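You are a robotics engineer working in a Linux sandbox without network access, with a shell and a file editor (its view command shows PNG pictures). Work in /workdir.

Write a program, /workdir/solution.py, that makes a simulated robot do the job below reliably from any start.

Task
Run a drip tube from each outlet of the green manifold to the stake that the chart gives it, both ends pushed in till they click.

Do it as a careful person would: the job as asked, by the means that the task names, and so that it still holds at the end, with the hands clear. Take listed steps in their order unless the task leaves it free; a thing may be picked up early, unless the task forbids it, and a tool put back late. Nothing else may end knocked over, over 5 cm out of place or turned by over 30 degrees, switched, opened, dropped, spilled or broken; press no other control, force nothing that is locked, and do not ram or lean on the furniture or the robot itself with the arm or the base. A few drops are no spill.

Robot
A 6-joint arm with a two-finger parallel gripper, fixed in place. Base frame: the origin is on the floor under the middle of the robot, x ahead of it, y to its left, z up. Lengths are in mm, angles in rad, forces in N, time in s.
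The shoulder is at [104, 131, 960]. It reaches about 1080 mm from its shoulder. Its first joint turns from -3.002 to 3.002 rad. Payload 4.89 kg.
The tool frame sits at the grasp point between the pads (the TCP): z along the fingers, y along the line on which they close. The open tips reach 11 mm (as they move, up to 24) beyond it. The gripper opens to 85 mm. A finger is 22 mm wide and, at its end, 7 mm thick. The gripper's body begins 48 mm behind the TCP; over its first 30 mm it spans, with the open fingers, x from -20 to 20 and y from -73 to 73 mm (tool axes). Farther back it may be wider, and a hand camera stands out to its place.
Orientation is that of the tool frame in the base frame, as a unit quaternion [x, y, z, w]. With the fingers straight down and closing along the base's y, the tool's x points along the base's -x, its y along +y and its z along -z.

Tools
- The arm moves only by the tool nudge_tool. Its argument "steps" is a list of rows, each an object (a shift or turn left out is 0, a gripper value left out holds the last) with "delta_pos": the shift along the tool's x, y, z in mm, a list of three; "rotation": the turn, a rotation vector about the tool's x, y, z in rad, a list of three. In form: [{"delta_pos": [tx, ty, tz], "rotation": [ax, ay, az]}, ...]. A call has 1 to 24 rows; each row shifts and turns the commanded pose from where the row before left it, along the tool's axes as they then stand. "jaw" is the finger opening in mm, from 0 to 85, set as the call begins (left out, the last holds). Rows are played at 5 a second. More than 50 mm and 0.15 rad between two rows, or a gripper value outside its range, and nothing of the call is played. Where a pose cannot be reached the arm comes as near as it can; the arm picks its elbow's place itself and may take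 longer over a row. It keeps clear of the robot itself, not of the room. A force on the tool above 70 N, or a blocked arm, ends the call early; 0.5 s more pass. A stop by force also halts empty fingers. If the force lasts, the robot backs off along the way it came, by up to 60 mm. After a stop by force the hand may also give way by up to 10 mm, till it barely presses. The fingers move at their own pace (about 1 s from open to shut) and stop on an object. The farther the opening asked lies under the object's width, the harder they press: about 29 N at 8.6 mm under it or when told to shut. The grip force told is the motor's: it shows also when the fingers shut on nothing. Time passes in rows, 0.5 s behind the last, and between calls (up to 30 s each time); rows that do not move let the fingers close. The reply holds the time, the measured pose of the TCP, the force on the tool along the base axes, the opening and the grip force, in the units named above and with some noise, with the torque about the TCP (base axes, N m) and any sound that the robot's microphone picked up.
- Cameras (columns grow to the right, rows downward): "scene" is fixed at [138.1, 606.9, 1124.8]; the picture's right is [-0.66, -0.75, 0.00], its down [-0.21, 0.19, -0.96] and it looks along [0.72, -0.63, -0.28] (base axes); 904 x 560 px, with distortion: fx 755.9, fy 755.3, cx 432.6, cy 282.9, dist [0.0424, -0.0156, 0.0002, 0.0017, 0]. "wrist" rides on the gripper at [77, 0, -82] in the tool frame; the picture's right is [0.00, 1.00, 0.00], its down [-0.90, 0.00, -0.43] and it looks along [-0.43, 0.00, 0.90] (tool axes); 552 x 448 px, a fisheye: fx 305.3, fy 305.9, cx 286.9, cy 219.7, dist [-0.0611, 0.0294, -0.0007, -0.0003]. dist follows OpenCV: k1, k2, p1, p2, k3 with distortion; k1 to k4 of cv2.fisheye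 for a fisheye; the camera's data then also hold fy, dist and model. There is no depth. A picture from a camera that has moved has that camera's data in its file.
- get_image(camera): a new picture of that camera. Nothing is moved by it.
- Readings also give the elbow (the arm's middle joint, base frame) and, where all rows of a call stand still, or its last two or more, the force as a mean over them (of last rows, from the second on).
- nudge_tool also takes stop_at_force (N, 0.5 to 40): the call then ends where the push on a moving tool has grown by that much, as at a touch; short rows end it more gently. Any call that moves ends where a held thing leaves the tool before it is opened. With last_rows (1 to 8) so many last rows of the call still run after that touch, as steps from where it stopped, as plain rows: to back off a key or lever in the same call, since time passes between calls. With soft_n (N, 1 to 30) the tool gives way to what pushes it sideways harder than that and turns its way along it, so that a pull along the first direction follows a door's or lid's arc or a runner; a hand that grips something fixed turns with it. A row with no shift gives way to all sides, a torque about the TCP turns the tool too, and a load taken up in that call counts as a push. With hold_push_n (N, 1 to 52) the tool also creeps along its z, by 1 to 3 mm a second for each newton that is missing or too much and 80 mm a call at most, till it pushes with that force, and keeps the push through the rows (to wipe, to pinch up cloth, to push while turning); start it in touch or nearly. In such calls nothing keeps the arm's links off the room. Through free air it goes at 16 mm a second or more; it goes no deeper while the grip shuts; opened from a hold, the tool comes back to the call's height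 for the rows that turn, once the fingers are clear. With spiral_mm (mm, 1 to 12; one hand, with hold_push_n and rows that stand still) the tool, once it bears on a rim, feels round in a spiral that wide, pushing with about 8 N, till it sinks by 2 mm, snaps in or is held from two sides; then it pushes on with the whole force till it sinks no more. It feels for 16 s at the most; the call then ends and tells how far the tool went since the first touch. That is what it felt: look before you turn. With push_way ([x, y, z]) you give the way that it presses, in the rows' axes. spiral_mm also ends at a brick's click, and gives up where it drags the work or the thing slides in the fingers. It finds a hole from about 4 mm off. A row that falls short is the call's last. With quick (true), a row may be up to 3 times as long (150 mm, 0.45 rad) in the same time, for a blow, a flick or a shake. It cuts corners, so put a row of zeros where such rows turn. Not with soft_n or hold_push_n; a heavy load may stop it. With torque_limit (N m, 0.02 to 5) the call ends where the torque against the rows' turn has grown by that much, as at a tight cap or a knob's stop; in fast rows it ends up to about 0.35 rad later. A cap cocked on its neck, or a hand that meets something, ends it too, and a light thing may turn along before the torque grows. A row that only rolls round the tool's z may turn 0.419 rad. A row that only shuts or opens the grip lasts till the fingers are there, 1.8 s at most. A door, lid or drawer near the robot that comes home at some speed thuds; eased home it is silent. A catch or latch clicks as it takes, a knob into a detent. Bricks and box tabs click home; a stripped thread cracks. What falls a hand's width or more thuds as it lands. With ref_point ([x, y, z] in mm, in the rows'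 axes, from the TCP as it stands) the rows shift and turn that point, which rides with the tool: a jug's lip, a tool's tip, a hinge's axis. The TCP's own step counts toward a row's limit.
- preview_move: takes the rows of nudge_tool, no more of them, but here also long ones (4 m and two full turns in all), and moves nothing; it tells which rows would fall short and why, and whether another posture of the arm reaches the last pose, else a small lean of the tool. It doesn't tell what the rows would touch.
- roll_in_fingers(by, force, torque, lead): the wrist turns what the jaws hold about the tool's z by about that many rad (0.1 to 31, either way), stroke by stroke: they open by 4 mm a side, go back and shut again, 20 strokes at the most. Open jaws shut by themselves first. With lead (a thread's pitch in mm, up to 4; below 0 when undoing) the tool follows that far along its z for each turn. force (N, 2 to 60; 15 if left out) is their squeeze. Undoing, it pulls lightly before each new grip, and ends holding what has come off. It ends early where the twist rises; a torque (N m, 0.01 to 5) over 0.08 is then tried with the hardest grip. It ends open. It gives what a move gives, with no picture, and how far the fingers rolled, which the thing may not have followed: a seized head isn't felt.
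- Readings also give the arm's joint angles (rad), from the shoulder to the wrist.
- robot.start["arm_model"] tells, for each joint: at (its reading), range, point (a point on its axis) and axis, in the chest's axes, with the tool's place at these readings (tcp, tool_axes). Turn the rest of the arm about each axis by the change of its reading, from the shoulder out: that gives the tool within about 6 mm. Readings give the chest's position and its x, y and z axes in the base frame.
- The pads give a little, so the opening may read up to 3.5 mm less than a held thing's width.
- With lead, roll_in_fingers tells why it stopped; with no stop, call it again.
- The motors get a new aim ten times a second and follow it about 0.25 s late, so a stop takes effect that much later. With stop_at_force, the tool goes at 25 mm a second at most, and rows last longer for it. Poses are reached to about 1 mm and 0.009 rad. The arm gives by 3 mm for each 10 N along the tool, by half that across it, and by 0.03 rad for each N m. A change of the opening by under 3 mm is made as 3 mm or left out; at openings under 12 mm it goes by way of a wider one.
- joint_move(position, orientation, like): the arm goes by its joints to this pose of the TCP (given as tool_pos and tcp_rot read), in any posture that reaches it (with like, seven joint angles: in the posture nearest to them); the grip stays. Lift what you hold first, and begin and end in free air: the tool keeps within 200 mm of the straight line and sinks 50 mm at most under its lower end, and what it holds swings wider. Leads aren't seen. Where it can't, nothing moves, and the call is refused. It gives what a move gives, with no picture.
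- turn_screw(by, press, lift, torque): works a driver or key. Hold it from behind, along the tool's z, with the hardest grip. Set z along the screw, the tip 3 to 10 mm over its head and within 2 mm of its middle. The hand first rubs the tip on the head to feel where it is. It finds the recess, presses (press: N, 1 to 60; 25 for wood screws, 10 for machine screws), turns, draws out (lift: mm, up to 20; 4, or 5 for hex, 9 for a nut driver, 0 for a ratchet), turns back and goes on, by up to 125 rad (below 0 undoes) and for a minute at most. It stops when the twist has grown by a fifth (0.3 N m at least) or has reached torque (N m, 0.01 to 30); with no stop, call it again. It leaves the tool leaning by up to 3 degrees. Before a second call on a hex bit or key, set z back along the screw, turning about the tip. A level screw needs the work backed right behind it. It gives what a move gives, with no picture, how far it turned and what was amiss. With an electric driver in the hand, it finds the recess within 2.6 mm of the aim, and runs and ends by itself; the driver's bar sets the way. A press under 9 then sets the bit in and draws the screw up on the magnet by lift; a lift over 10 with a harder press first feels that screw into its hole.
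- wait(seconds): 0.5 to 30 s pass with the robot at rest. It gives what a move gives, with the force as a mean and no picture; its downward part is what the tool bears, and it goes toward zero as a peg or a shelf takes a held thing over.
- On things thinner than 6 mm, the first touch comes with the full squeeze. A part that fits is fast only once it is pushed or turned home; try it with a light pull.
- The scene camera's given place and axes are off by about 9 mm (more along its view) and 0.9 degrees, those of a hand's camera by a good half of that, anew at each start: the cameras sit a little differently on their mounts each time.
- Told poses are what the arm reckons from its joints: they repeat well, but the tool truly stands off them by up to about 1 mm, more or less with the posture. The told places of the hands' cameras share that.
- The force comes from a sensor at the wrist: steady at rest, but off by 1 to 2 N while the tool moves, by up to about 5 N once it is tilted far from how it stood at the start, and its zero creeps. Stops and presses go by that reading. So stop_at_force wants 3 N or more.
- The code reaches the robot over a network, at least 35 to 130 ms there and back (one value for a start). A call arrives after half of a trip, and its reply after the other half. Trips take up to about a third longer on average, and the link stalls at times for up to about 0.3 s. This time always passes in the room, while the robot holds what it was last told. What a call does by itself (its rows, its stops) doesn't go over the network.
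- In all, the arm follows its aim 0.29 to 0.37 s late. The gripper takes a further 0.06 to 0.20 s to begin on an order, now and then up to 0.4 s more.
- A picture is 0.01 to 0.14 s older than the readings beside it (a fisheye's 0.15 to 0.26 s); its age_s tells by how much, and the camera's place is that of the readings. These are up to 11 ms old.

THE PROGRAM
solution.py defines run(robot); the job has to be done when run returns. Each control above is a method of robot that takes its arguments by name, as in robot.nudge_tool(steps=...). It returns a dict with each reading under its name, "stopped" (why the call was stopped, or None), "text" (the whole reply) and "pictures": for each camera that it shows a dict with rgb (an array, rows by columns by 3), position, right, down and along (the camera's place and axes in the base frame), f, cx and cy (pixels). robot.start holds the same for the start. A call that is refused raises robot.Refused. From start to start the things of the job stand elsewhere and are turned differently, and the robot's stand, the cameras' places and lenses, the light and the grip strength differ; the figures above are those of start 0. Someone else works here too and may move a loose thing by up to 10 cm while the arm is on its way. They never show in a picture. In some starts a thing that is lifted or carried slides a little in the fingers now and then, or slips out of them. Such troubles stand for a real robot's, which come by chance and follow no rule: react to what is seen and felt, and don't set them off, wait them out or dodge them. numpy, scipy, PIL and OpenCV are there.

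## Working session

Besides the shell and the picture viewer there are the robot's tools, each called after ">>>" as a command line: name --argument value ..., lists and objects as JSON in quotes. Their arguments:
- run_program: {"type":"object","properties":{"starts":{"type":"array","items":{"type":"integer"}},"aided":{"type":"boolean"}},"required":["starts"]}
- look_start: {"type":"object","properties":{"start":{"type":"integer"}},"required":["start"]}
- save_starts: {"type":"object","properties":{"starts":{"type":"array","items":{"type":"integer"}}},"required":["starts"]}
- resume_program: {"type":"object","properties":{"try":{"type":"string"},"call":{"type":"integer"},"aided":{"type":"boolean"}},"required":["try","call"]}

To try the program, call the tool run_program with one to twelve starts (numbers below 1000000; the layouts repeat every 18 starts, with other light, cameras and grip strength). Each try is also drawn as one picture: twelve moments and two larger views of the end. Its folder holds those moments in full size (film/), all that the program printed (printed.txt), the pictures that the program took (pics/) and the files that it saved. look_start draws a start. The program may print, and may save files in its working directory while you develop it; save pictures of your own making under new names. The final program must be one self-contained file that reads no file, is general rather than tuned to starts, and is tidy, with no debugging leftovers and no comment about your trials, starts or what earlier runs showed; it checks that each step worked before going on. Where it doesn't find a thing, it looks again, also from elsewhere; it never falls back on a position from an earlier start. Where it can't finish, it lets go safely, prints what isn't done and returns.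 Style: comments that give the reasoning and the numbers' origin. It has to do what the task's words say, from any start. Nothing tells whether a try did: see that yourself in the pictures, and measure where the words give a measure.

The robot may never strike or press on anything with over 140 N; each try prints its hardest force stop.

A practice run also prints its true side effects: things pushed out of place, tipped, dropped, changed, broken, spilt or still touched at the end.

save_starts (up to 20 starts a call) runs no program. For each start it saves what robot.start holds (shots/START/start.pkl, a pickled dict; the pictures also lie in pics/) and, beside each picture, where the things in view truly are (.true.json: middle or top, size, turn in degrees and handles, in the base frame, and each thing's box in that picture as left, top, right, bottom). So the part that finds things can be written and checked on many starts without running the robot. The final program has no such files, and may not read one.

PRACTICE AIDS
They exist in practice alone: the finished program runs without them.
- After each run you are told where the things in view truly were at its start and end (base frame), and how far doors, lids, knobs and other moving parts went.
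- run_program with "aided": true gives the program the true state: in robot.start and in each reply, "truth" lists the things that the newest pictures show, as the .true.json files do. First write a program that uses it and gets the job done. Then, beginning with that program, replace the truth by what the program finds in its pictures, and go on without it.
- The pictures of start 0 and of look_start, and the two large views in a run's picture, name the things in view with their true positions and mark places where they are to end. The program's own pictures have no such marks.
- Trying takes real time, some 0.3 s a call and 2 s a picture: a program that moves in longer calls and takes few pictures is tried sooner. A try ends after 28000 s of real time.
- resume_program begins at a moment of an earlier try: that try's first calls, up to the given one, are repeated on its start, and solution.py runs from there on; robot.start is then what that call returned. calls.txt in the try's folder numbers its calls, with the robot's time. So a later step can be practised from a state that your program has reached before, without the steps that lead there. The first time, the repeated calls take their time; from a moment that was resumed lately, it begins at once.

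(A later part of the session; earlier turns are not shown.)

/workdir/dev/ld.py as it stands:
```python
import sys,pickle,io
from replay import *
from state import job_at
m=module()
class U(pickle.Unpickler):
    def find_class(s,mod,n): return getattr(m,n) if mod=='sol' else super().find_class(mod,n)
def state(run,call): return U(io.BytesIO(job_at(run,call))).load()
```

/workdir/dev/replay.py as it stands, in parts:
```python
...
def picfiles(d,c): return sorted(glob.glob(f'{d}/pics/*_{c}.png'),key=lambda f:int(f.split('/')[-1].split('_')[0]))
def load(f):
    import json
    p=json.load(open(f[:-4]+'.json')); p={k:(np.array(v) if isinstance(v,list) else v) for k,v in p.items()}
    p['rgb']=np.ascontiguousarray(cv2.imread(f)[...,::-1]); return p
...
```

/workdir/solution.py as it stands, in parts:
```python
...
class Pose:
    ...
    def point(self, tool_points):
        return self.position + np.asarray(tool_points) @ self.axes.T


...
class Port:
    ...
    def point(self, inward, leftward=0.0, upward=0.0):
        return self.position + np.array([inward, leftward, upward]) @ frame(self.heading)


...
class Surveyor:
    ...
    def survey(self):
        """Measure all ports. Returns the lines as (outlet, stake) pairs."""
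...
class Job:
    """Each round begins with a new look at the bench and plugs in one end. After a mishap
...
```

View /tmp/end052.png

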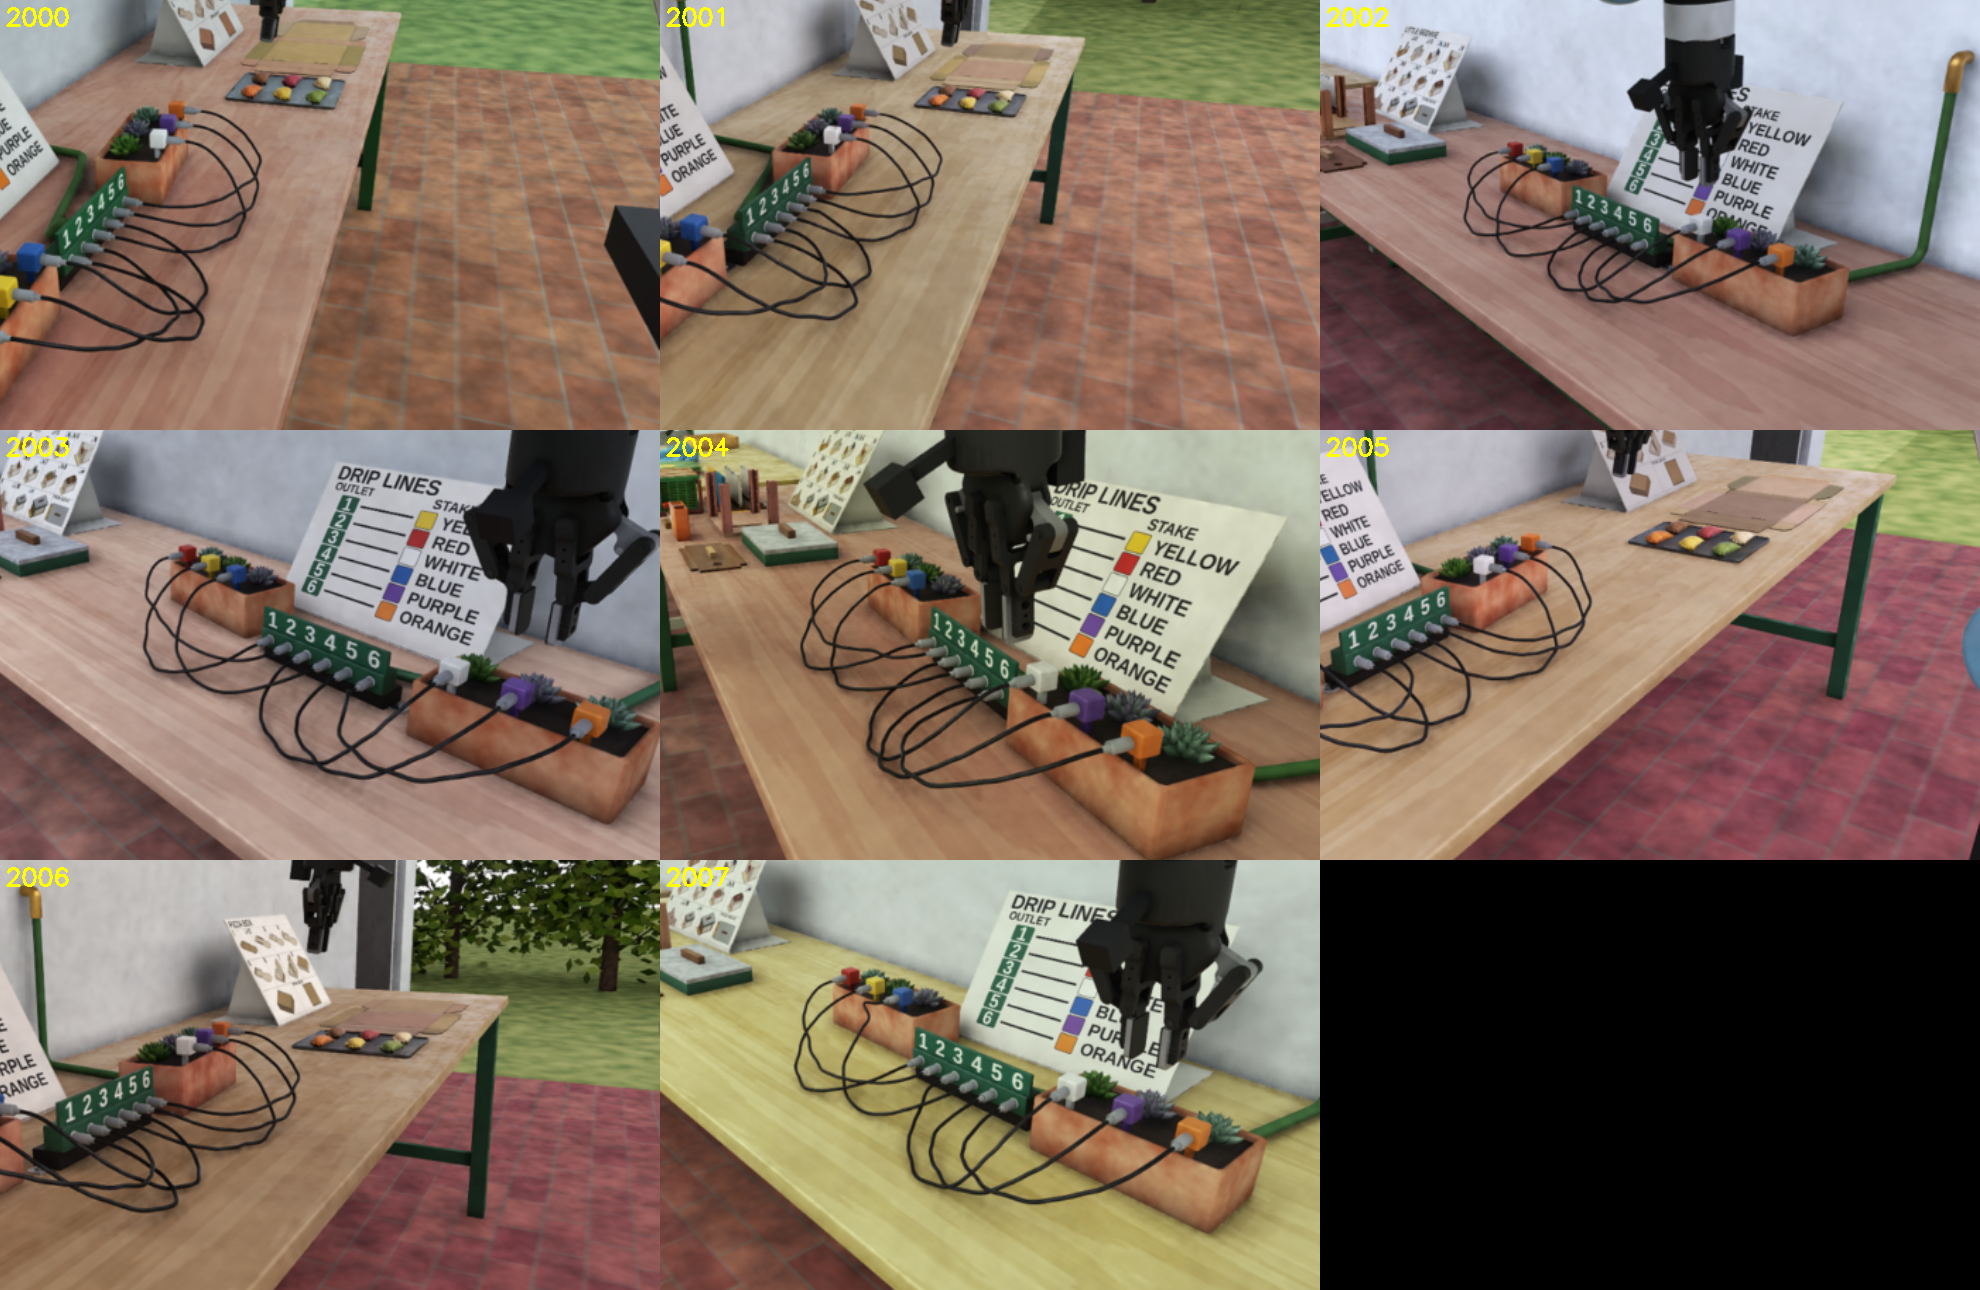

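View /tmp/end053.png

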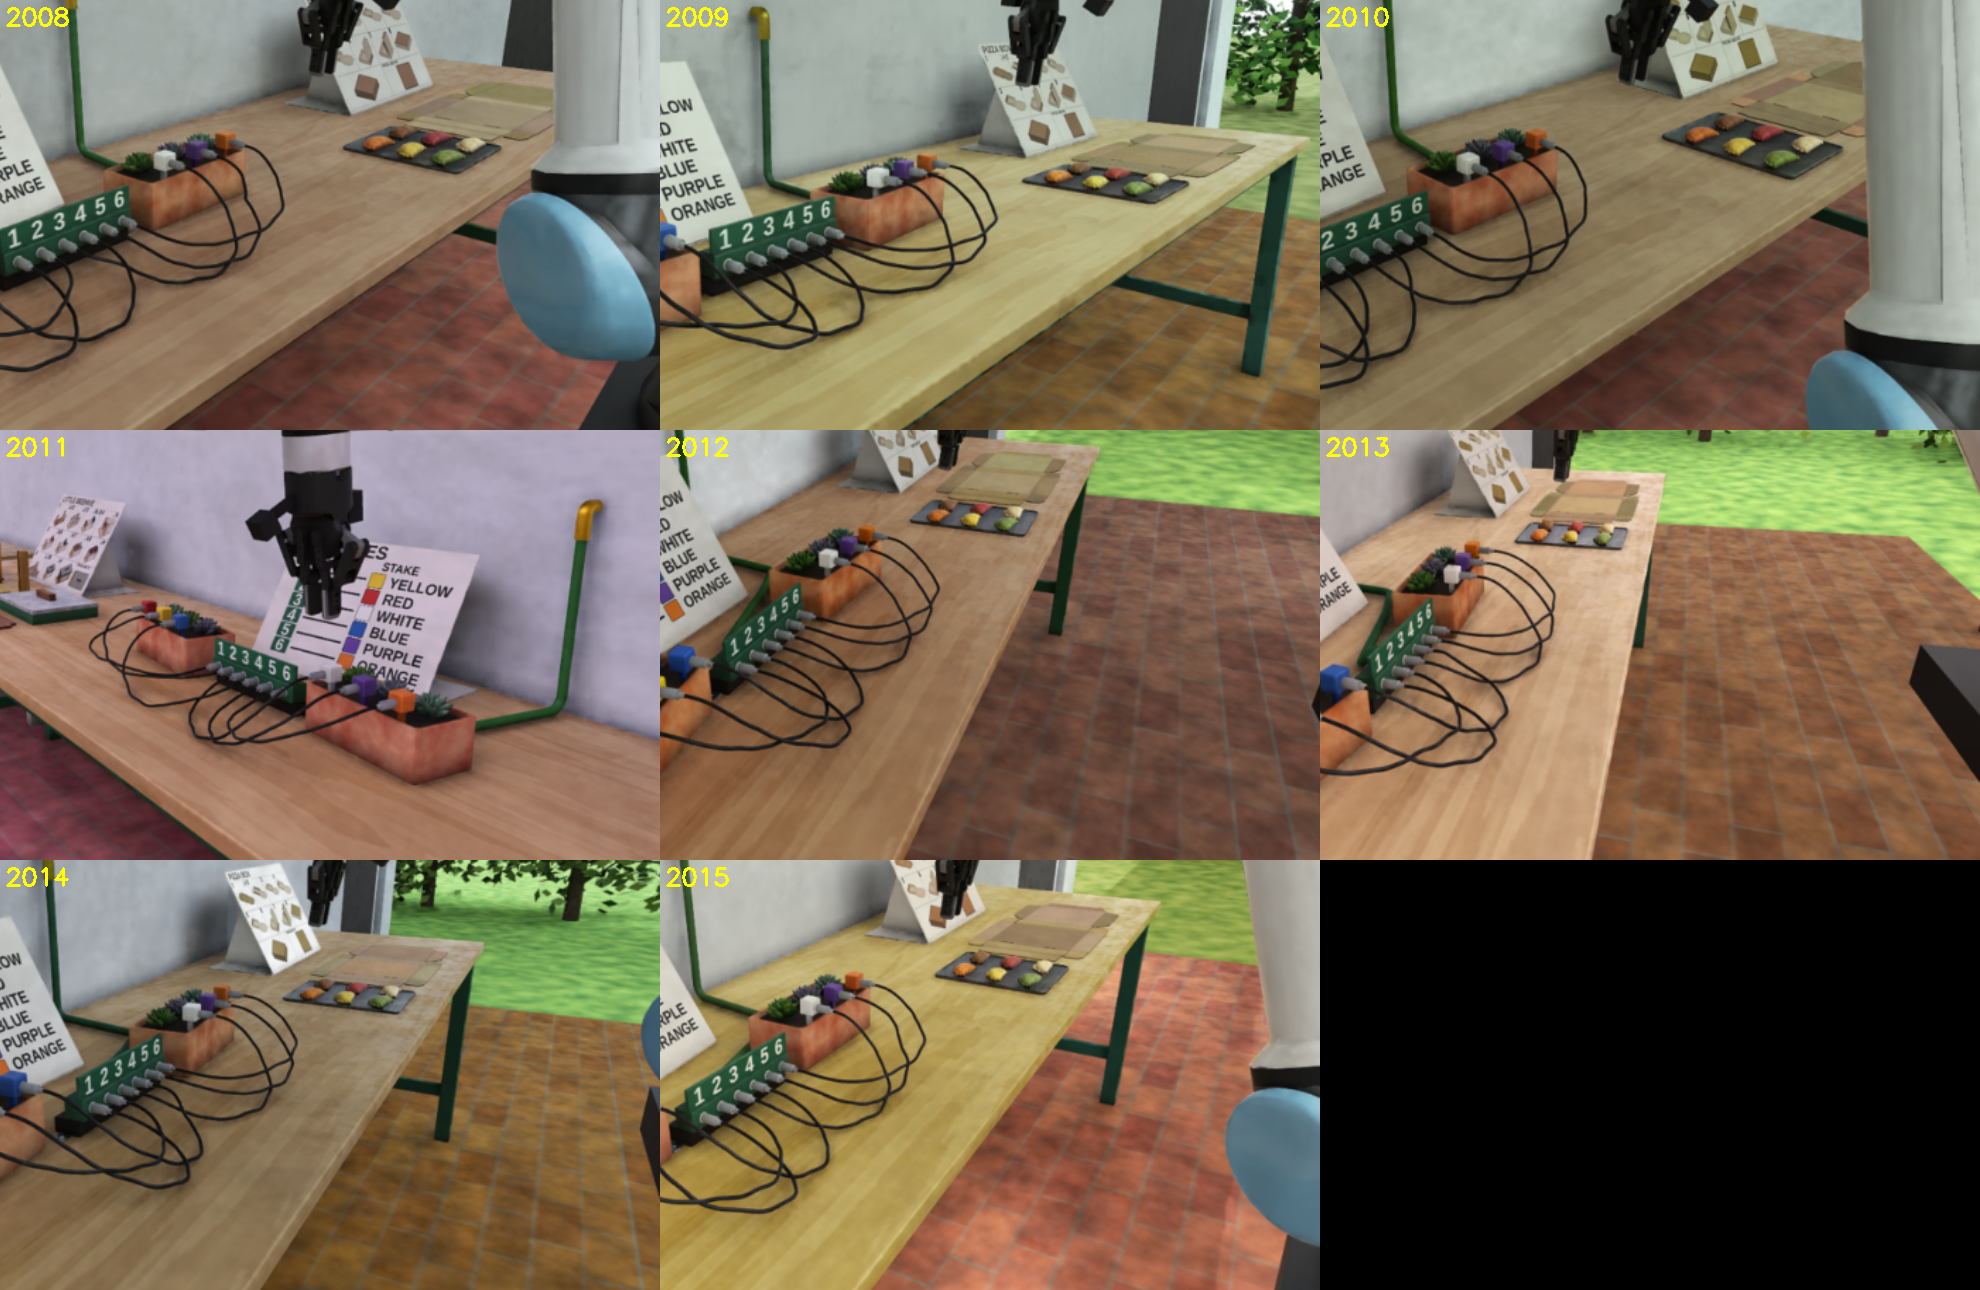

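>>> run_program --starts '[2016,2017]'

```text
start 2016: the program ran to its end; ended at 2294 s after 846 calls; force stops 0; side effects: none; picture: runs/054_start2016/film.png
truly, at the start (base frame, mm): drip tube middle [715.0, -48.0, 739.0]; tube connector middle [718.0, 183.0, 743.0], turned 20.0 degrees; tube connector middle [703.0, -278.0, 743.0], turned -178.0 degrees; drip tube middle [694.0, 64.0, 739.0]; tube connector middle [707.0, 291.0, 743.0], turned -168.0 degrees; tube connector middle [630.0, -155.0, 743.0], turned -22.0 degrees; drip tube middle [807.0, 2.0, 743.0]; tube connector middle [787.0, 232.0, 743.0], turned -167.0 degrees; tube connector middle [837.0, -226.0, 743.0], turned -2.0 degrees; drip tube middle [881.0, 227.0, 739.0]; tube connector middle [771.0, 414.0, 743.0], turned -139.0 degrees; tube connector middle [886.0, 6.0, 743.0], turned -12.0 degrees; drip tube middle [795.0, 95.0, 739.0]; tube connector middle [768.0, 325.0, 743.0], turned 18.0 degrees; tube connector middle [807.0, -135.0, 743.0], turned 154.0 degrees; drip tube middle [849.0, 76.0, 739.0]
truly, at the end (base frame, mm): drip tube middle [806.0, 238.0, 780.0]; tube connector middle [900.0, 133.0, 776.0], turned -84.0 degrees; tube connector middle [928.0, 308.0, 838.0], turned -99.0 degrees; drip tube middle [823.0, 251.0, 792.0]; tube connector middle [900.0, 97.0, 776.0], turned 88.0 degrees; tube connector middle [935.0, 379.0, 838.0], turned 117.0 degrees; drip tube middle [788.0, -168.0, 788.0]; tube connector middle [905.0, -47.0, 776.0], turned 86.0 degrees; tube connector middle [880.0, -294.0, 838.0], turned -99.0 degrees; drip tube middle [809.0, 137.0, 774.0]; tube connector middle [902.0, 25.0, 776.0], turned 77.0 degrees; tube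 connector middle [921.0, 236.0, 838.0], turned 92.0 degrees; drip tube middle [787.0, -118.0, 780.0]; tube connector middle [903.0, -11.0, 776.0], turned -51.0 degrees; tube connector middle [887.0, -222.0, 838.0], turned -100.0 degrees; drip tube middle [794.0, -48.0, 772.0]
All lines are run, and every end has clicked.

start 2017: the program ran to its end; ended at 2182 s after 836 calls; force stops 0; side effects: none; picture: runs/054_start2017/film.png
truly, at the start (base frame, mm): drip tube middle [589.0, 97.0, 735.0]; tube connector middle [649.0, 301.0, 739.0], turned -38.0 degrees; tube connector middle [648.0, -115.0, 739.0], turned -146.0 degrees; drip tube middle [783.0, 197.0, 735.0]; tube connector middle [701.0, 413.0, 738.0], turned 105.0 degrees; tube connector middle [862.0, -21.0, 738.0], turned -178.0 degrees; drip tube middle [714.0, 61.0, 735.0]; tube connector middle [665.0, 284.0, 738.0], turned 1.0 degrees; tube connector middle [753.0, -165.0, 738.0], turned -168.0 degrees; drip tube middle [763.0, 88.0, 735.0]; tube connector middle [710.0, 312.0, 738.0], turned 44.0 degrees; tube connector middle [776.0, -140.0, 738.0], turned 104.0 degrees; drip tube middle [795.0, -19.0, 735.0]; tube connector middle [775.0, 211.0, 743.0], turned 29.0 degrees; tube connector middle [814.0, -249.0, 739.0], turned -179.0 degrees; drip tube middle [782.0, 66.0, 741.0]
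truly, at the end (base frame, mm): drip tube middle [770.0, 270.0, 783.0]; tube connector middle [874.0, 137.0, 772.0], turned -81.0 degrees; tube connector middle [858.0, 419.0, 834.0], turned 125.0 degrees; drip tube middle [764.0, 253.0, 773.0]; tube connector middle [869.0, 172.0, 772.0], turned 87.0 degrees; tube connector middle [876.0, 350.0, 834.0], turned 110.0 degrees; drip tube middle [786.0, 168.0, 771.0]; tube connector middle [882.0, 65.0, 772.0], turned -80.0 degrees; tube connector middle [895.0, 280.0, 834.0], turned -111.0 degrees; drip tube middle [785.0, -140.0, 788.0]; tube connector middle [890.0, -7.0, 772.0], turned -81.0 degrees; tube connector middle [889.0, -258.0, 834.0], turned -87.0 degrees; drip tube middle [778.0, -91.0, 777.0]; tube connector middle [887.0, 29.0, 772.0], turned -80.0 degrees; tube connector middle [883.0, -186.0, 834.0], turned -88.0 degrees; drip tube middle [775.0, -22.0, 768.0]
All lines are run, and every end has clicked.
```

```bash
cd /workdir; python3 - <<'E'
import glob,cv2,numpy as np
ims=[]
for s in (2000,2001,2005,2006,2008,2009,2010,2012,2013,2014,2015,2016,2017):
    d=glob.glob(f'runs/05*_start{s}')[0]
    im=cv2.resize(cv2.imread(sorted(glob.glob(d+'/film/*.png'))[-1]),(904,560))
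    im=im[160:560,0:480].copy() if s<2016 else cv2.resize(im[110:487],(960,400))
    cv2.putText(im,str(s),(5,25),0,0.8,(0,255,255),2); ims.append(im)
rows=[np.hstack(ims[0:4]),np.hstack(ims[4:8]),np.hstack(ims[8:11]+[np.zeros_like(ims[0])]),np.hstack(ims[11:])]
cv2.imwrite('/tmp/o.png',np.vstack(rows))
E
md5sum solution.py runs/05[234]_*/solution.py | cut -c1-32 | uniq -c; grep -n -i "DEV\b\|trial\|start [0-9]\|earlier run\|truth" solution.py
```

```text
     19 431afb6a51aab28886c990bd281e25e2
```

View /tmp/o.png

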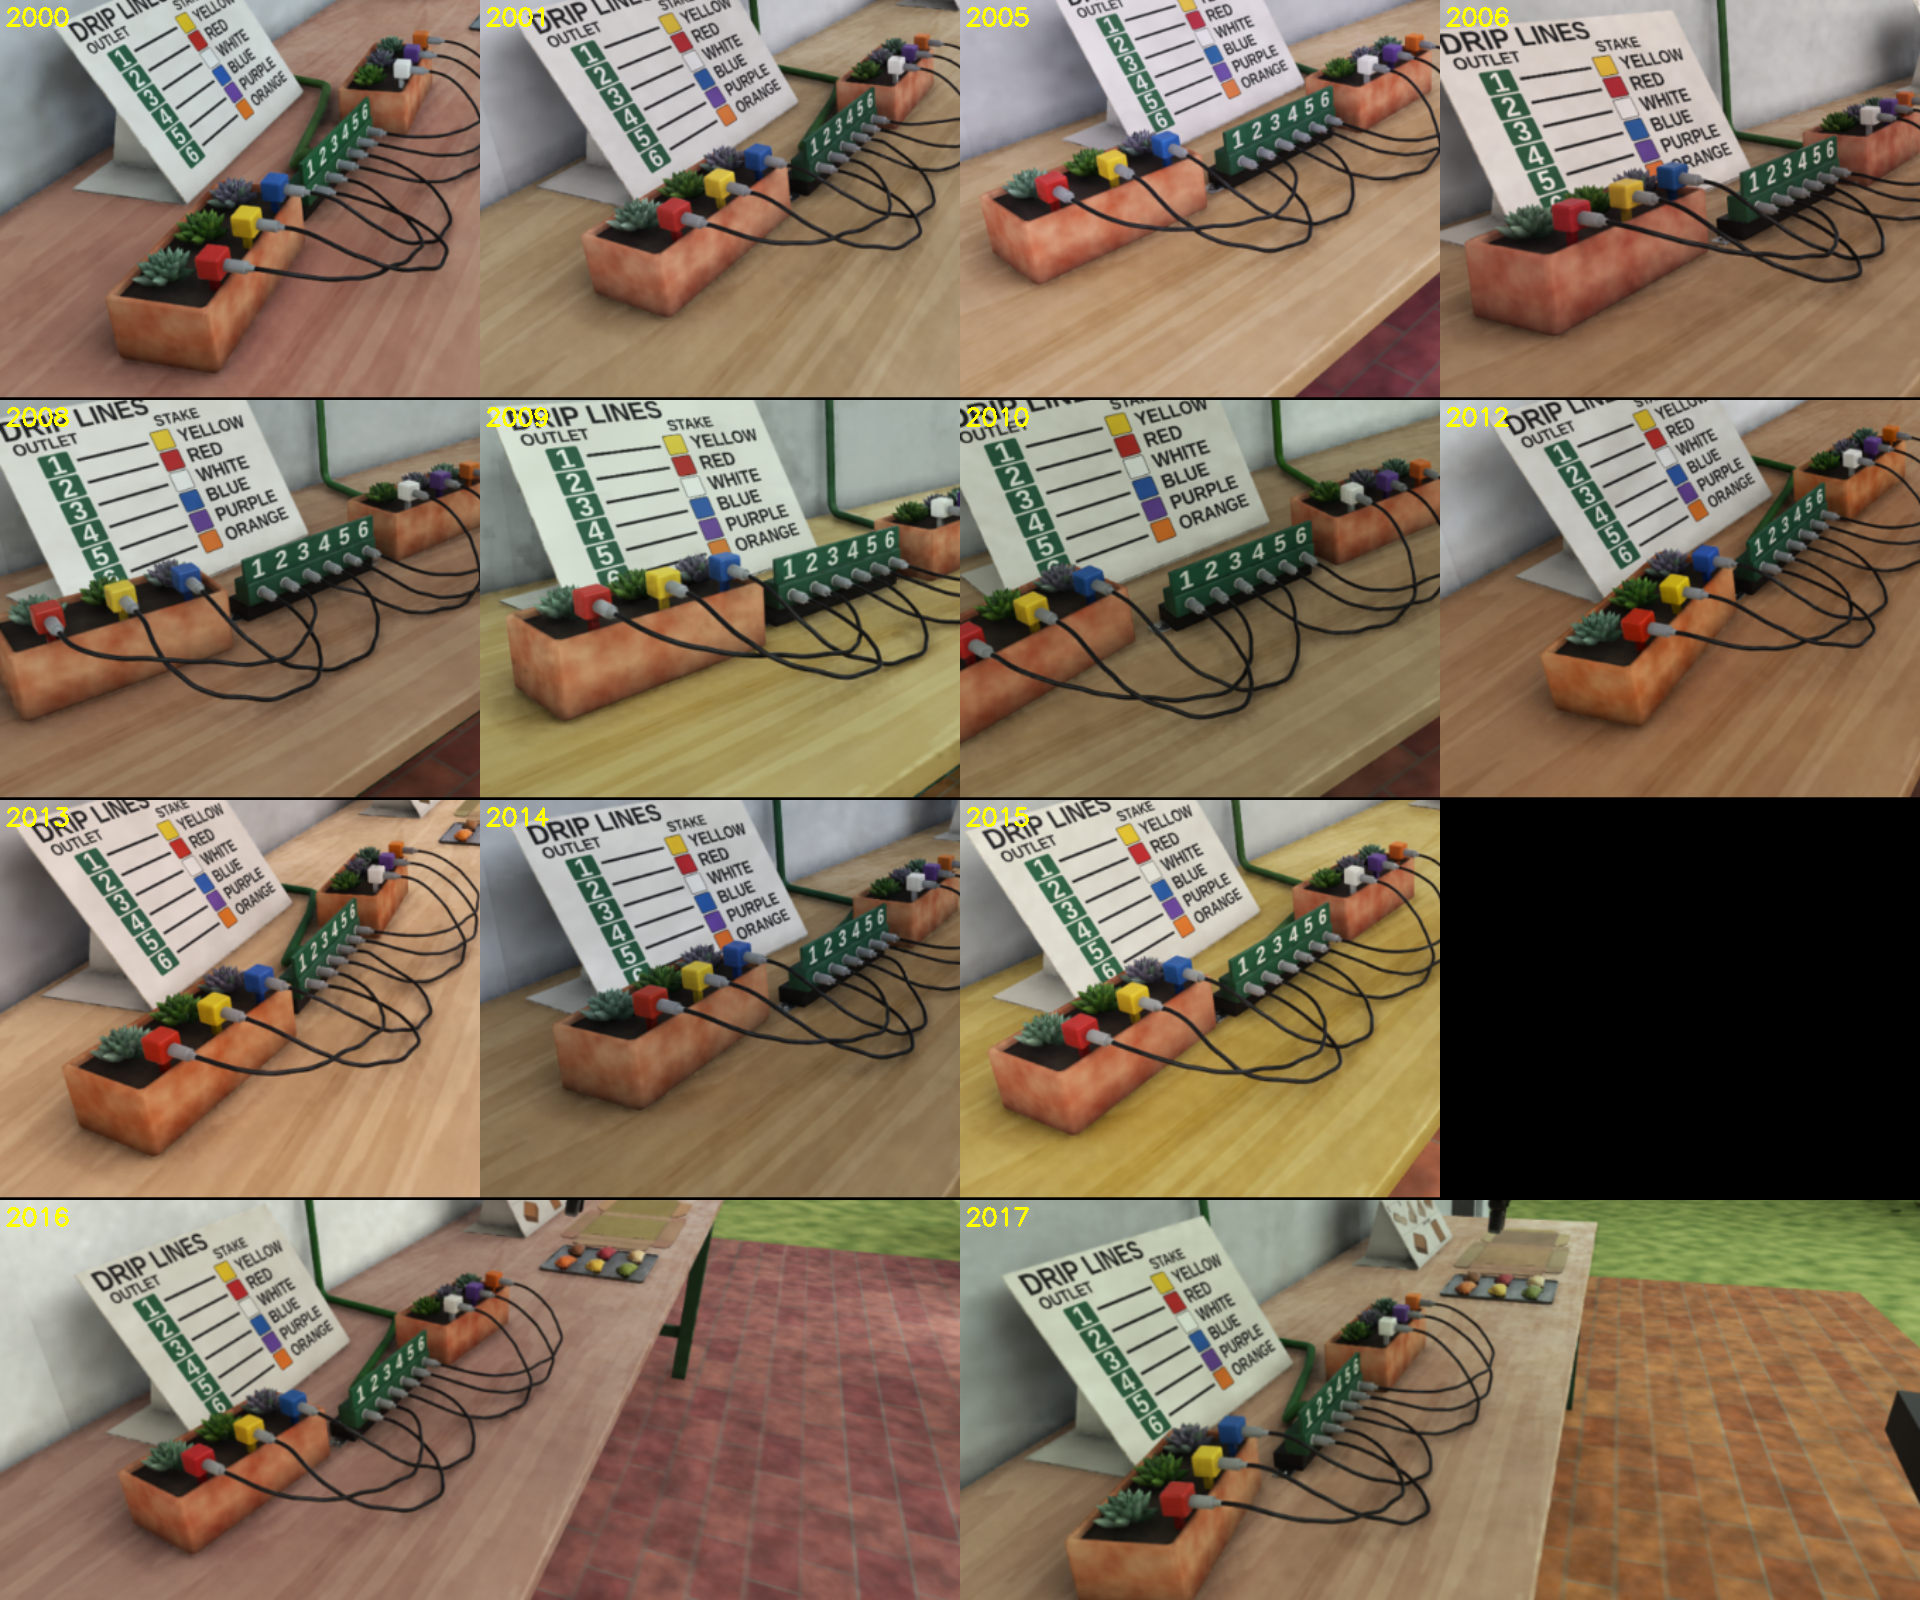

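>>> save_starts --starts '[2000,2001,2002,2003,2004,2005,2006,2007,2008,2009,2010,2011,2012,2013,2014,2015,2016,2017]'

```text
shots/2000: start.pkl, pics/000_scene.true.json, pics/000_wrist.true.json
shots/2001: start.pkl, pics/000_scene.true.json, pics/000_wrist.true.json
shots/2002: start.pkl, pics/000_scene.true.json, pics/000_wrist.true.json
shots/2003: start.pkl, pics/000_scene.true.json, pics/000_wrist.true.json
shots/2004: start.pkl, pics/000_scene.true.json, pics/000_wrist.true.json
shots/2005: start.pkl, pics/000_scene.true.json, pics/000_wrist.true.json
shots/2006: start.pkl, pics/000_scene.true.json, pics/000_wrist.true.json
shots/2007: start.pkl, pics/000_scene.true.json, pics/000_wrist.true.json
shots/2008: start.pkl, pics/000_scene.true.json, pics/000_wrist.true.json
shots/2009: start.pkl, pics/000_scene.true.json, pics/000_wrist.true.json
shots/2010: start.pkl, pics/000_scene.true.json, pics/000_wrist.true.json
shots/2011: start.pkl, pics/000_scene.true.json, pics/000_wrist.true.json
shots/2012: start.pkl, pics/000_scene.true.json, pics/000_wrist.true.json
shots/2013: start.pkl, pics/000_scene.true.json, pics/000_wrist.true.json
shots/2014: start.pkl, pics/000_scene.true.json, pics/000_wrist.true.json
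shots/2015: start.pkl, pics/000_scene.true.json, pics/000_wrist.true.json
shots/2016: start.pkl, pics/000_scene.true.json, pics/000_wrist.true.json
shots/2017: start.pkl, pics/000_scene.true.json, pics/000_wrist.true.json
```

```bash
cd /workdir; python3 - <<'E'
import json,glob
for f in glob.glob('shots/2017/pics/*scene*.true.json'):
    t=json.load(open(f)); t=t if isinstance(t,list) else next(v for v in t.values() if isinstance(v,list))
    for e in t:
        if 'tube' not in str(e)[:60]: print(str(e)[:200])
E
```

```text
(no output)
```

```bash
cd /workdir/dev; cat > t_slid.py <<'E'
from ld import *
import glob,pickle,io,contextlib,sys
END={2000:{2:(835,294),1:(836,222),3:(798,-238),5:(803,-310),4:(838,150)},2001:{2:(899,320),1:(897,248),4:(895,176),6:(888,-350),3:(878,-206)},
2002:{2:(938,382),1:(935,311),3:(912,-153),4:(933,238),6:(910,-297)},2003:{5:(857,-208),2:(980,422),6:(853,-280),1:(967,351),4:(954,281)},
2004:{6:(616,-677),1:(616,-83),4:(618,-155),3:(606,-533),5:(610,-605)},2005:{1:(871,409),2:(875,481),4:(867,337),6:(876,-193),5:(870,-121)},
2006:{4:(811,299),6:(831,-236),3:(808,-94),2:(790,441),5:(820,-165)},2007:{2:(841,409),1:(839,337),4:(840,265),6:(778,-257),3:(772,-113)},
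2008:{6:(775,-280),1:(777,330),5:(778,-209),3:(780,-137),4:(764,259)},2009:{2:(851,420),1:(854,348),5:(887,-179),6:(896,-250),4:(856,276)},
2010:{2:(853,312),6:(811,-358),3:(822,-214),4:(873,169),5:(816,-286)},2011:{2:(338,784),1:(379,725),6:(770,254),3:(685,370),5:(727,312)},
2012:{2:(899,226),6:(828,-430),4:(907,82),5:(840,-359),3:(852,-288)},2013:{2:(896,274),5:(848,-323),4:(867,133),1:(882,203),6:(852,-395)},
2014:{2:(835,367),6:(796,-306),3:(788,-163),5:(791,-235),1:(838,295)},2015:{1:(797,294),3:(834,-147),5:(841,-219),2:(784,365),4:(809,224)},
2016:{1:(928,308),2:(935,379),6:(880,-294),4:(921,236),5:(887,-222)},2017:{2:(858,419),1:(876,350),4:(895,280),6:(889,-258),5:(883,-186)}}
for s in list(END)[int(sys.argv[1])::2]:
    d=glob.glob(f'/workdir/runs/05*_start{s}')[0]; files=picfiles(d,'wrist'); st=pickle.load(open(f"/workdir/shots/{s}/start.pkl",'rb'))
    class F:
        start=st; n=0
        def nudge_tool(s,steps,jaw=None,**k):
            for r in steps: s.p=s.p+s.A@r['delta_pos']; s.A=s.A@m.Rotation.from_rotvec(r.get('rotation',[0,0,0])).as_matrix()
            return dict(tool_pos=s.p,tcp_rot=m.Rotation.from_matrix(s.A).as_quat(),opening=22,stopped=None,text="",contact_force=[0,0,0])
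        def get_image(s,camera): s.n+=1; return dict(pictures=dict(wrist=load(files[s.n])))
    f=F(); j=m.Job(f); f.p=j.arm.aim.position; f.A=j.arm.aim.axes
    with contextlib.redirect_stdout(io.StringIO()): L=j.eyes.survey()
    out=[]
    for g in ((4,1,2),(3,5,6)):
        k=[x for x in g if x in END[s]]; a=np.array([L[x-1][1].point(-11)[:2]@[1,1j] for x in k]); b=np.array([complex(*END[s][x]) for x in k])
        out.append((round(abs(b-a).max()),round(np.degrees(np.angle(np.vdot(a-a.mean(),b-b.mean()))))))
    print(s,out,flush=True)
E
(timeout 170 python3 t_slid.py 0 & timeout 170 python3 t_slid.py 1; wait) | sort; md5sum ../solution.py
```

```text
2000 [(2, 0), (3, 1)]
2001 [(2, 0), (2, 0)]
2002 [(3, 0), (3, 0)]
2003 [(40, -12), (5, 0)]
2004 [(4, -1), (2, 0)]
2005 [(3, 0), (3, 0)]
2006 [(3, 0), (3, 0)]
2007 [(3, -1), (3, 0)]
2008 [(8, -6), (2, 0)]
2009 [(3, 0), (3, 0)]
2010 [(2, 0), (2, 1)]
2011 [(2, 0), (2, 0)]
2012 [(3, 0), (2, 0)]
2013 [(3, 1), (3, 1)]
2014 [(2, 0), (3, 0)]
2015 [(3, 1), (2, 0)]
2016 [(3, 0), (2, 0)]
2017 [(2, 0), (2, 0)]
431afb6a51aab28886c990bd281e25e2  ../solution.py
```

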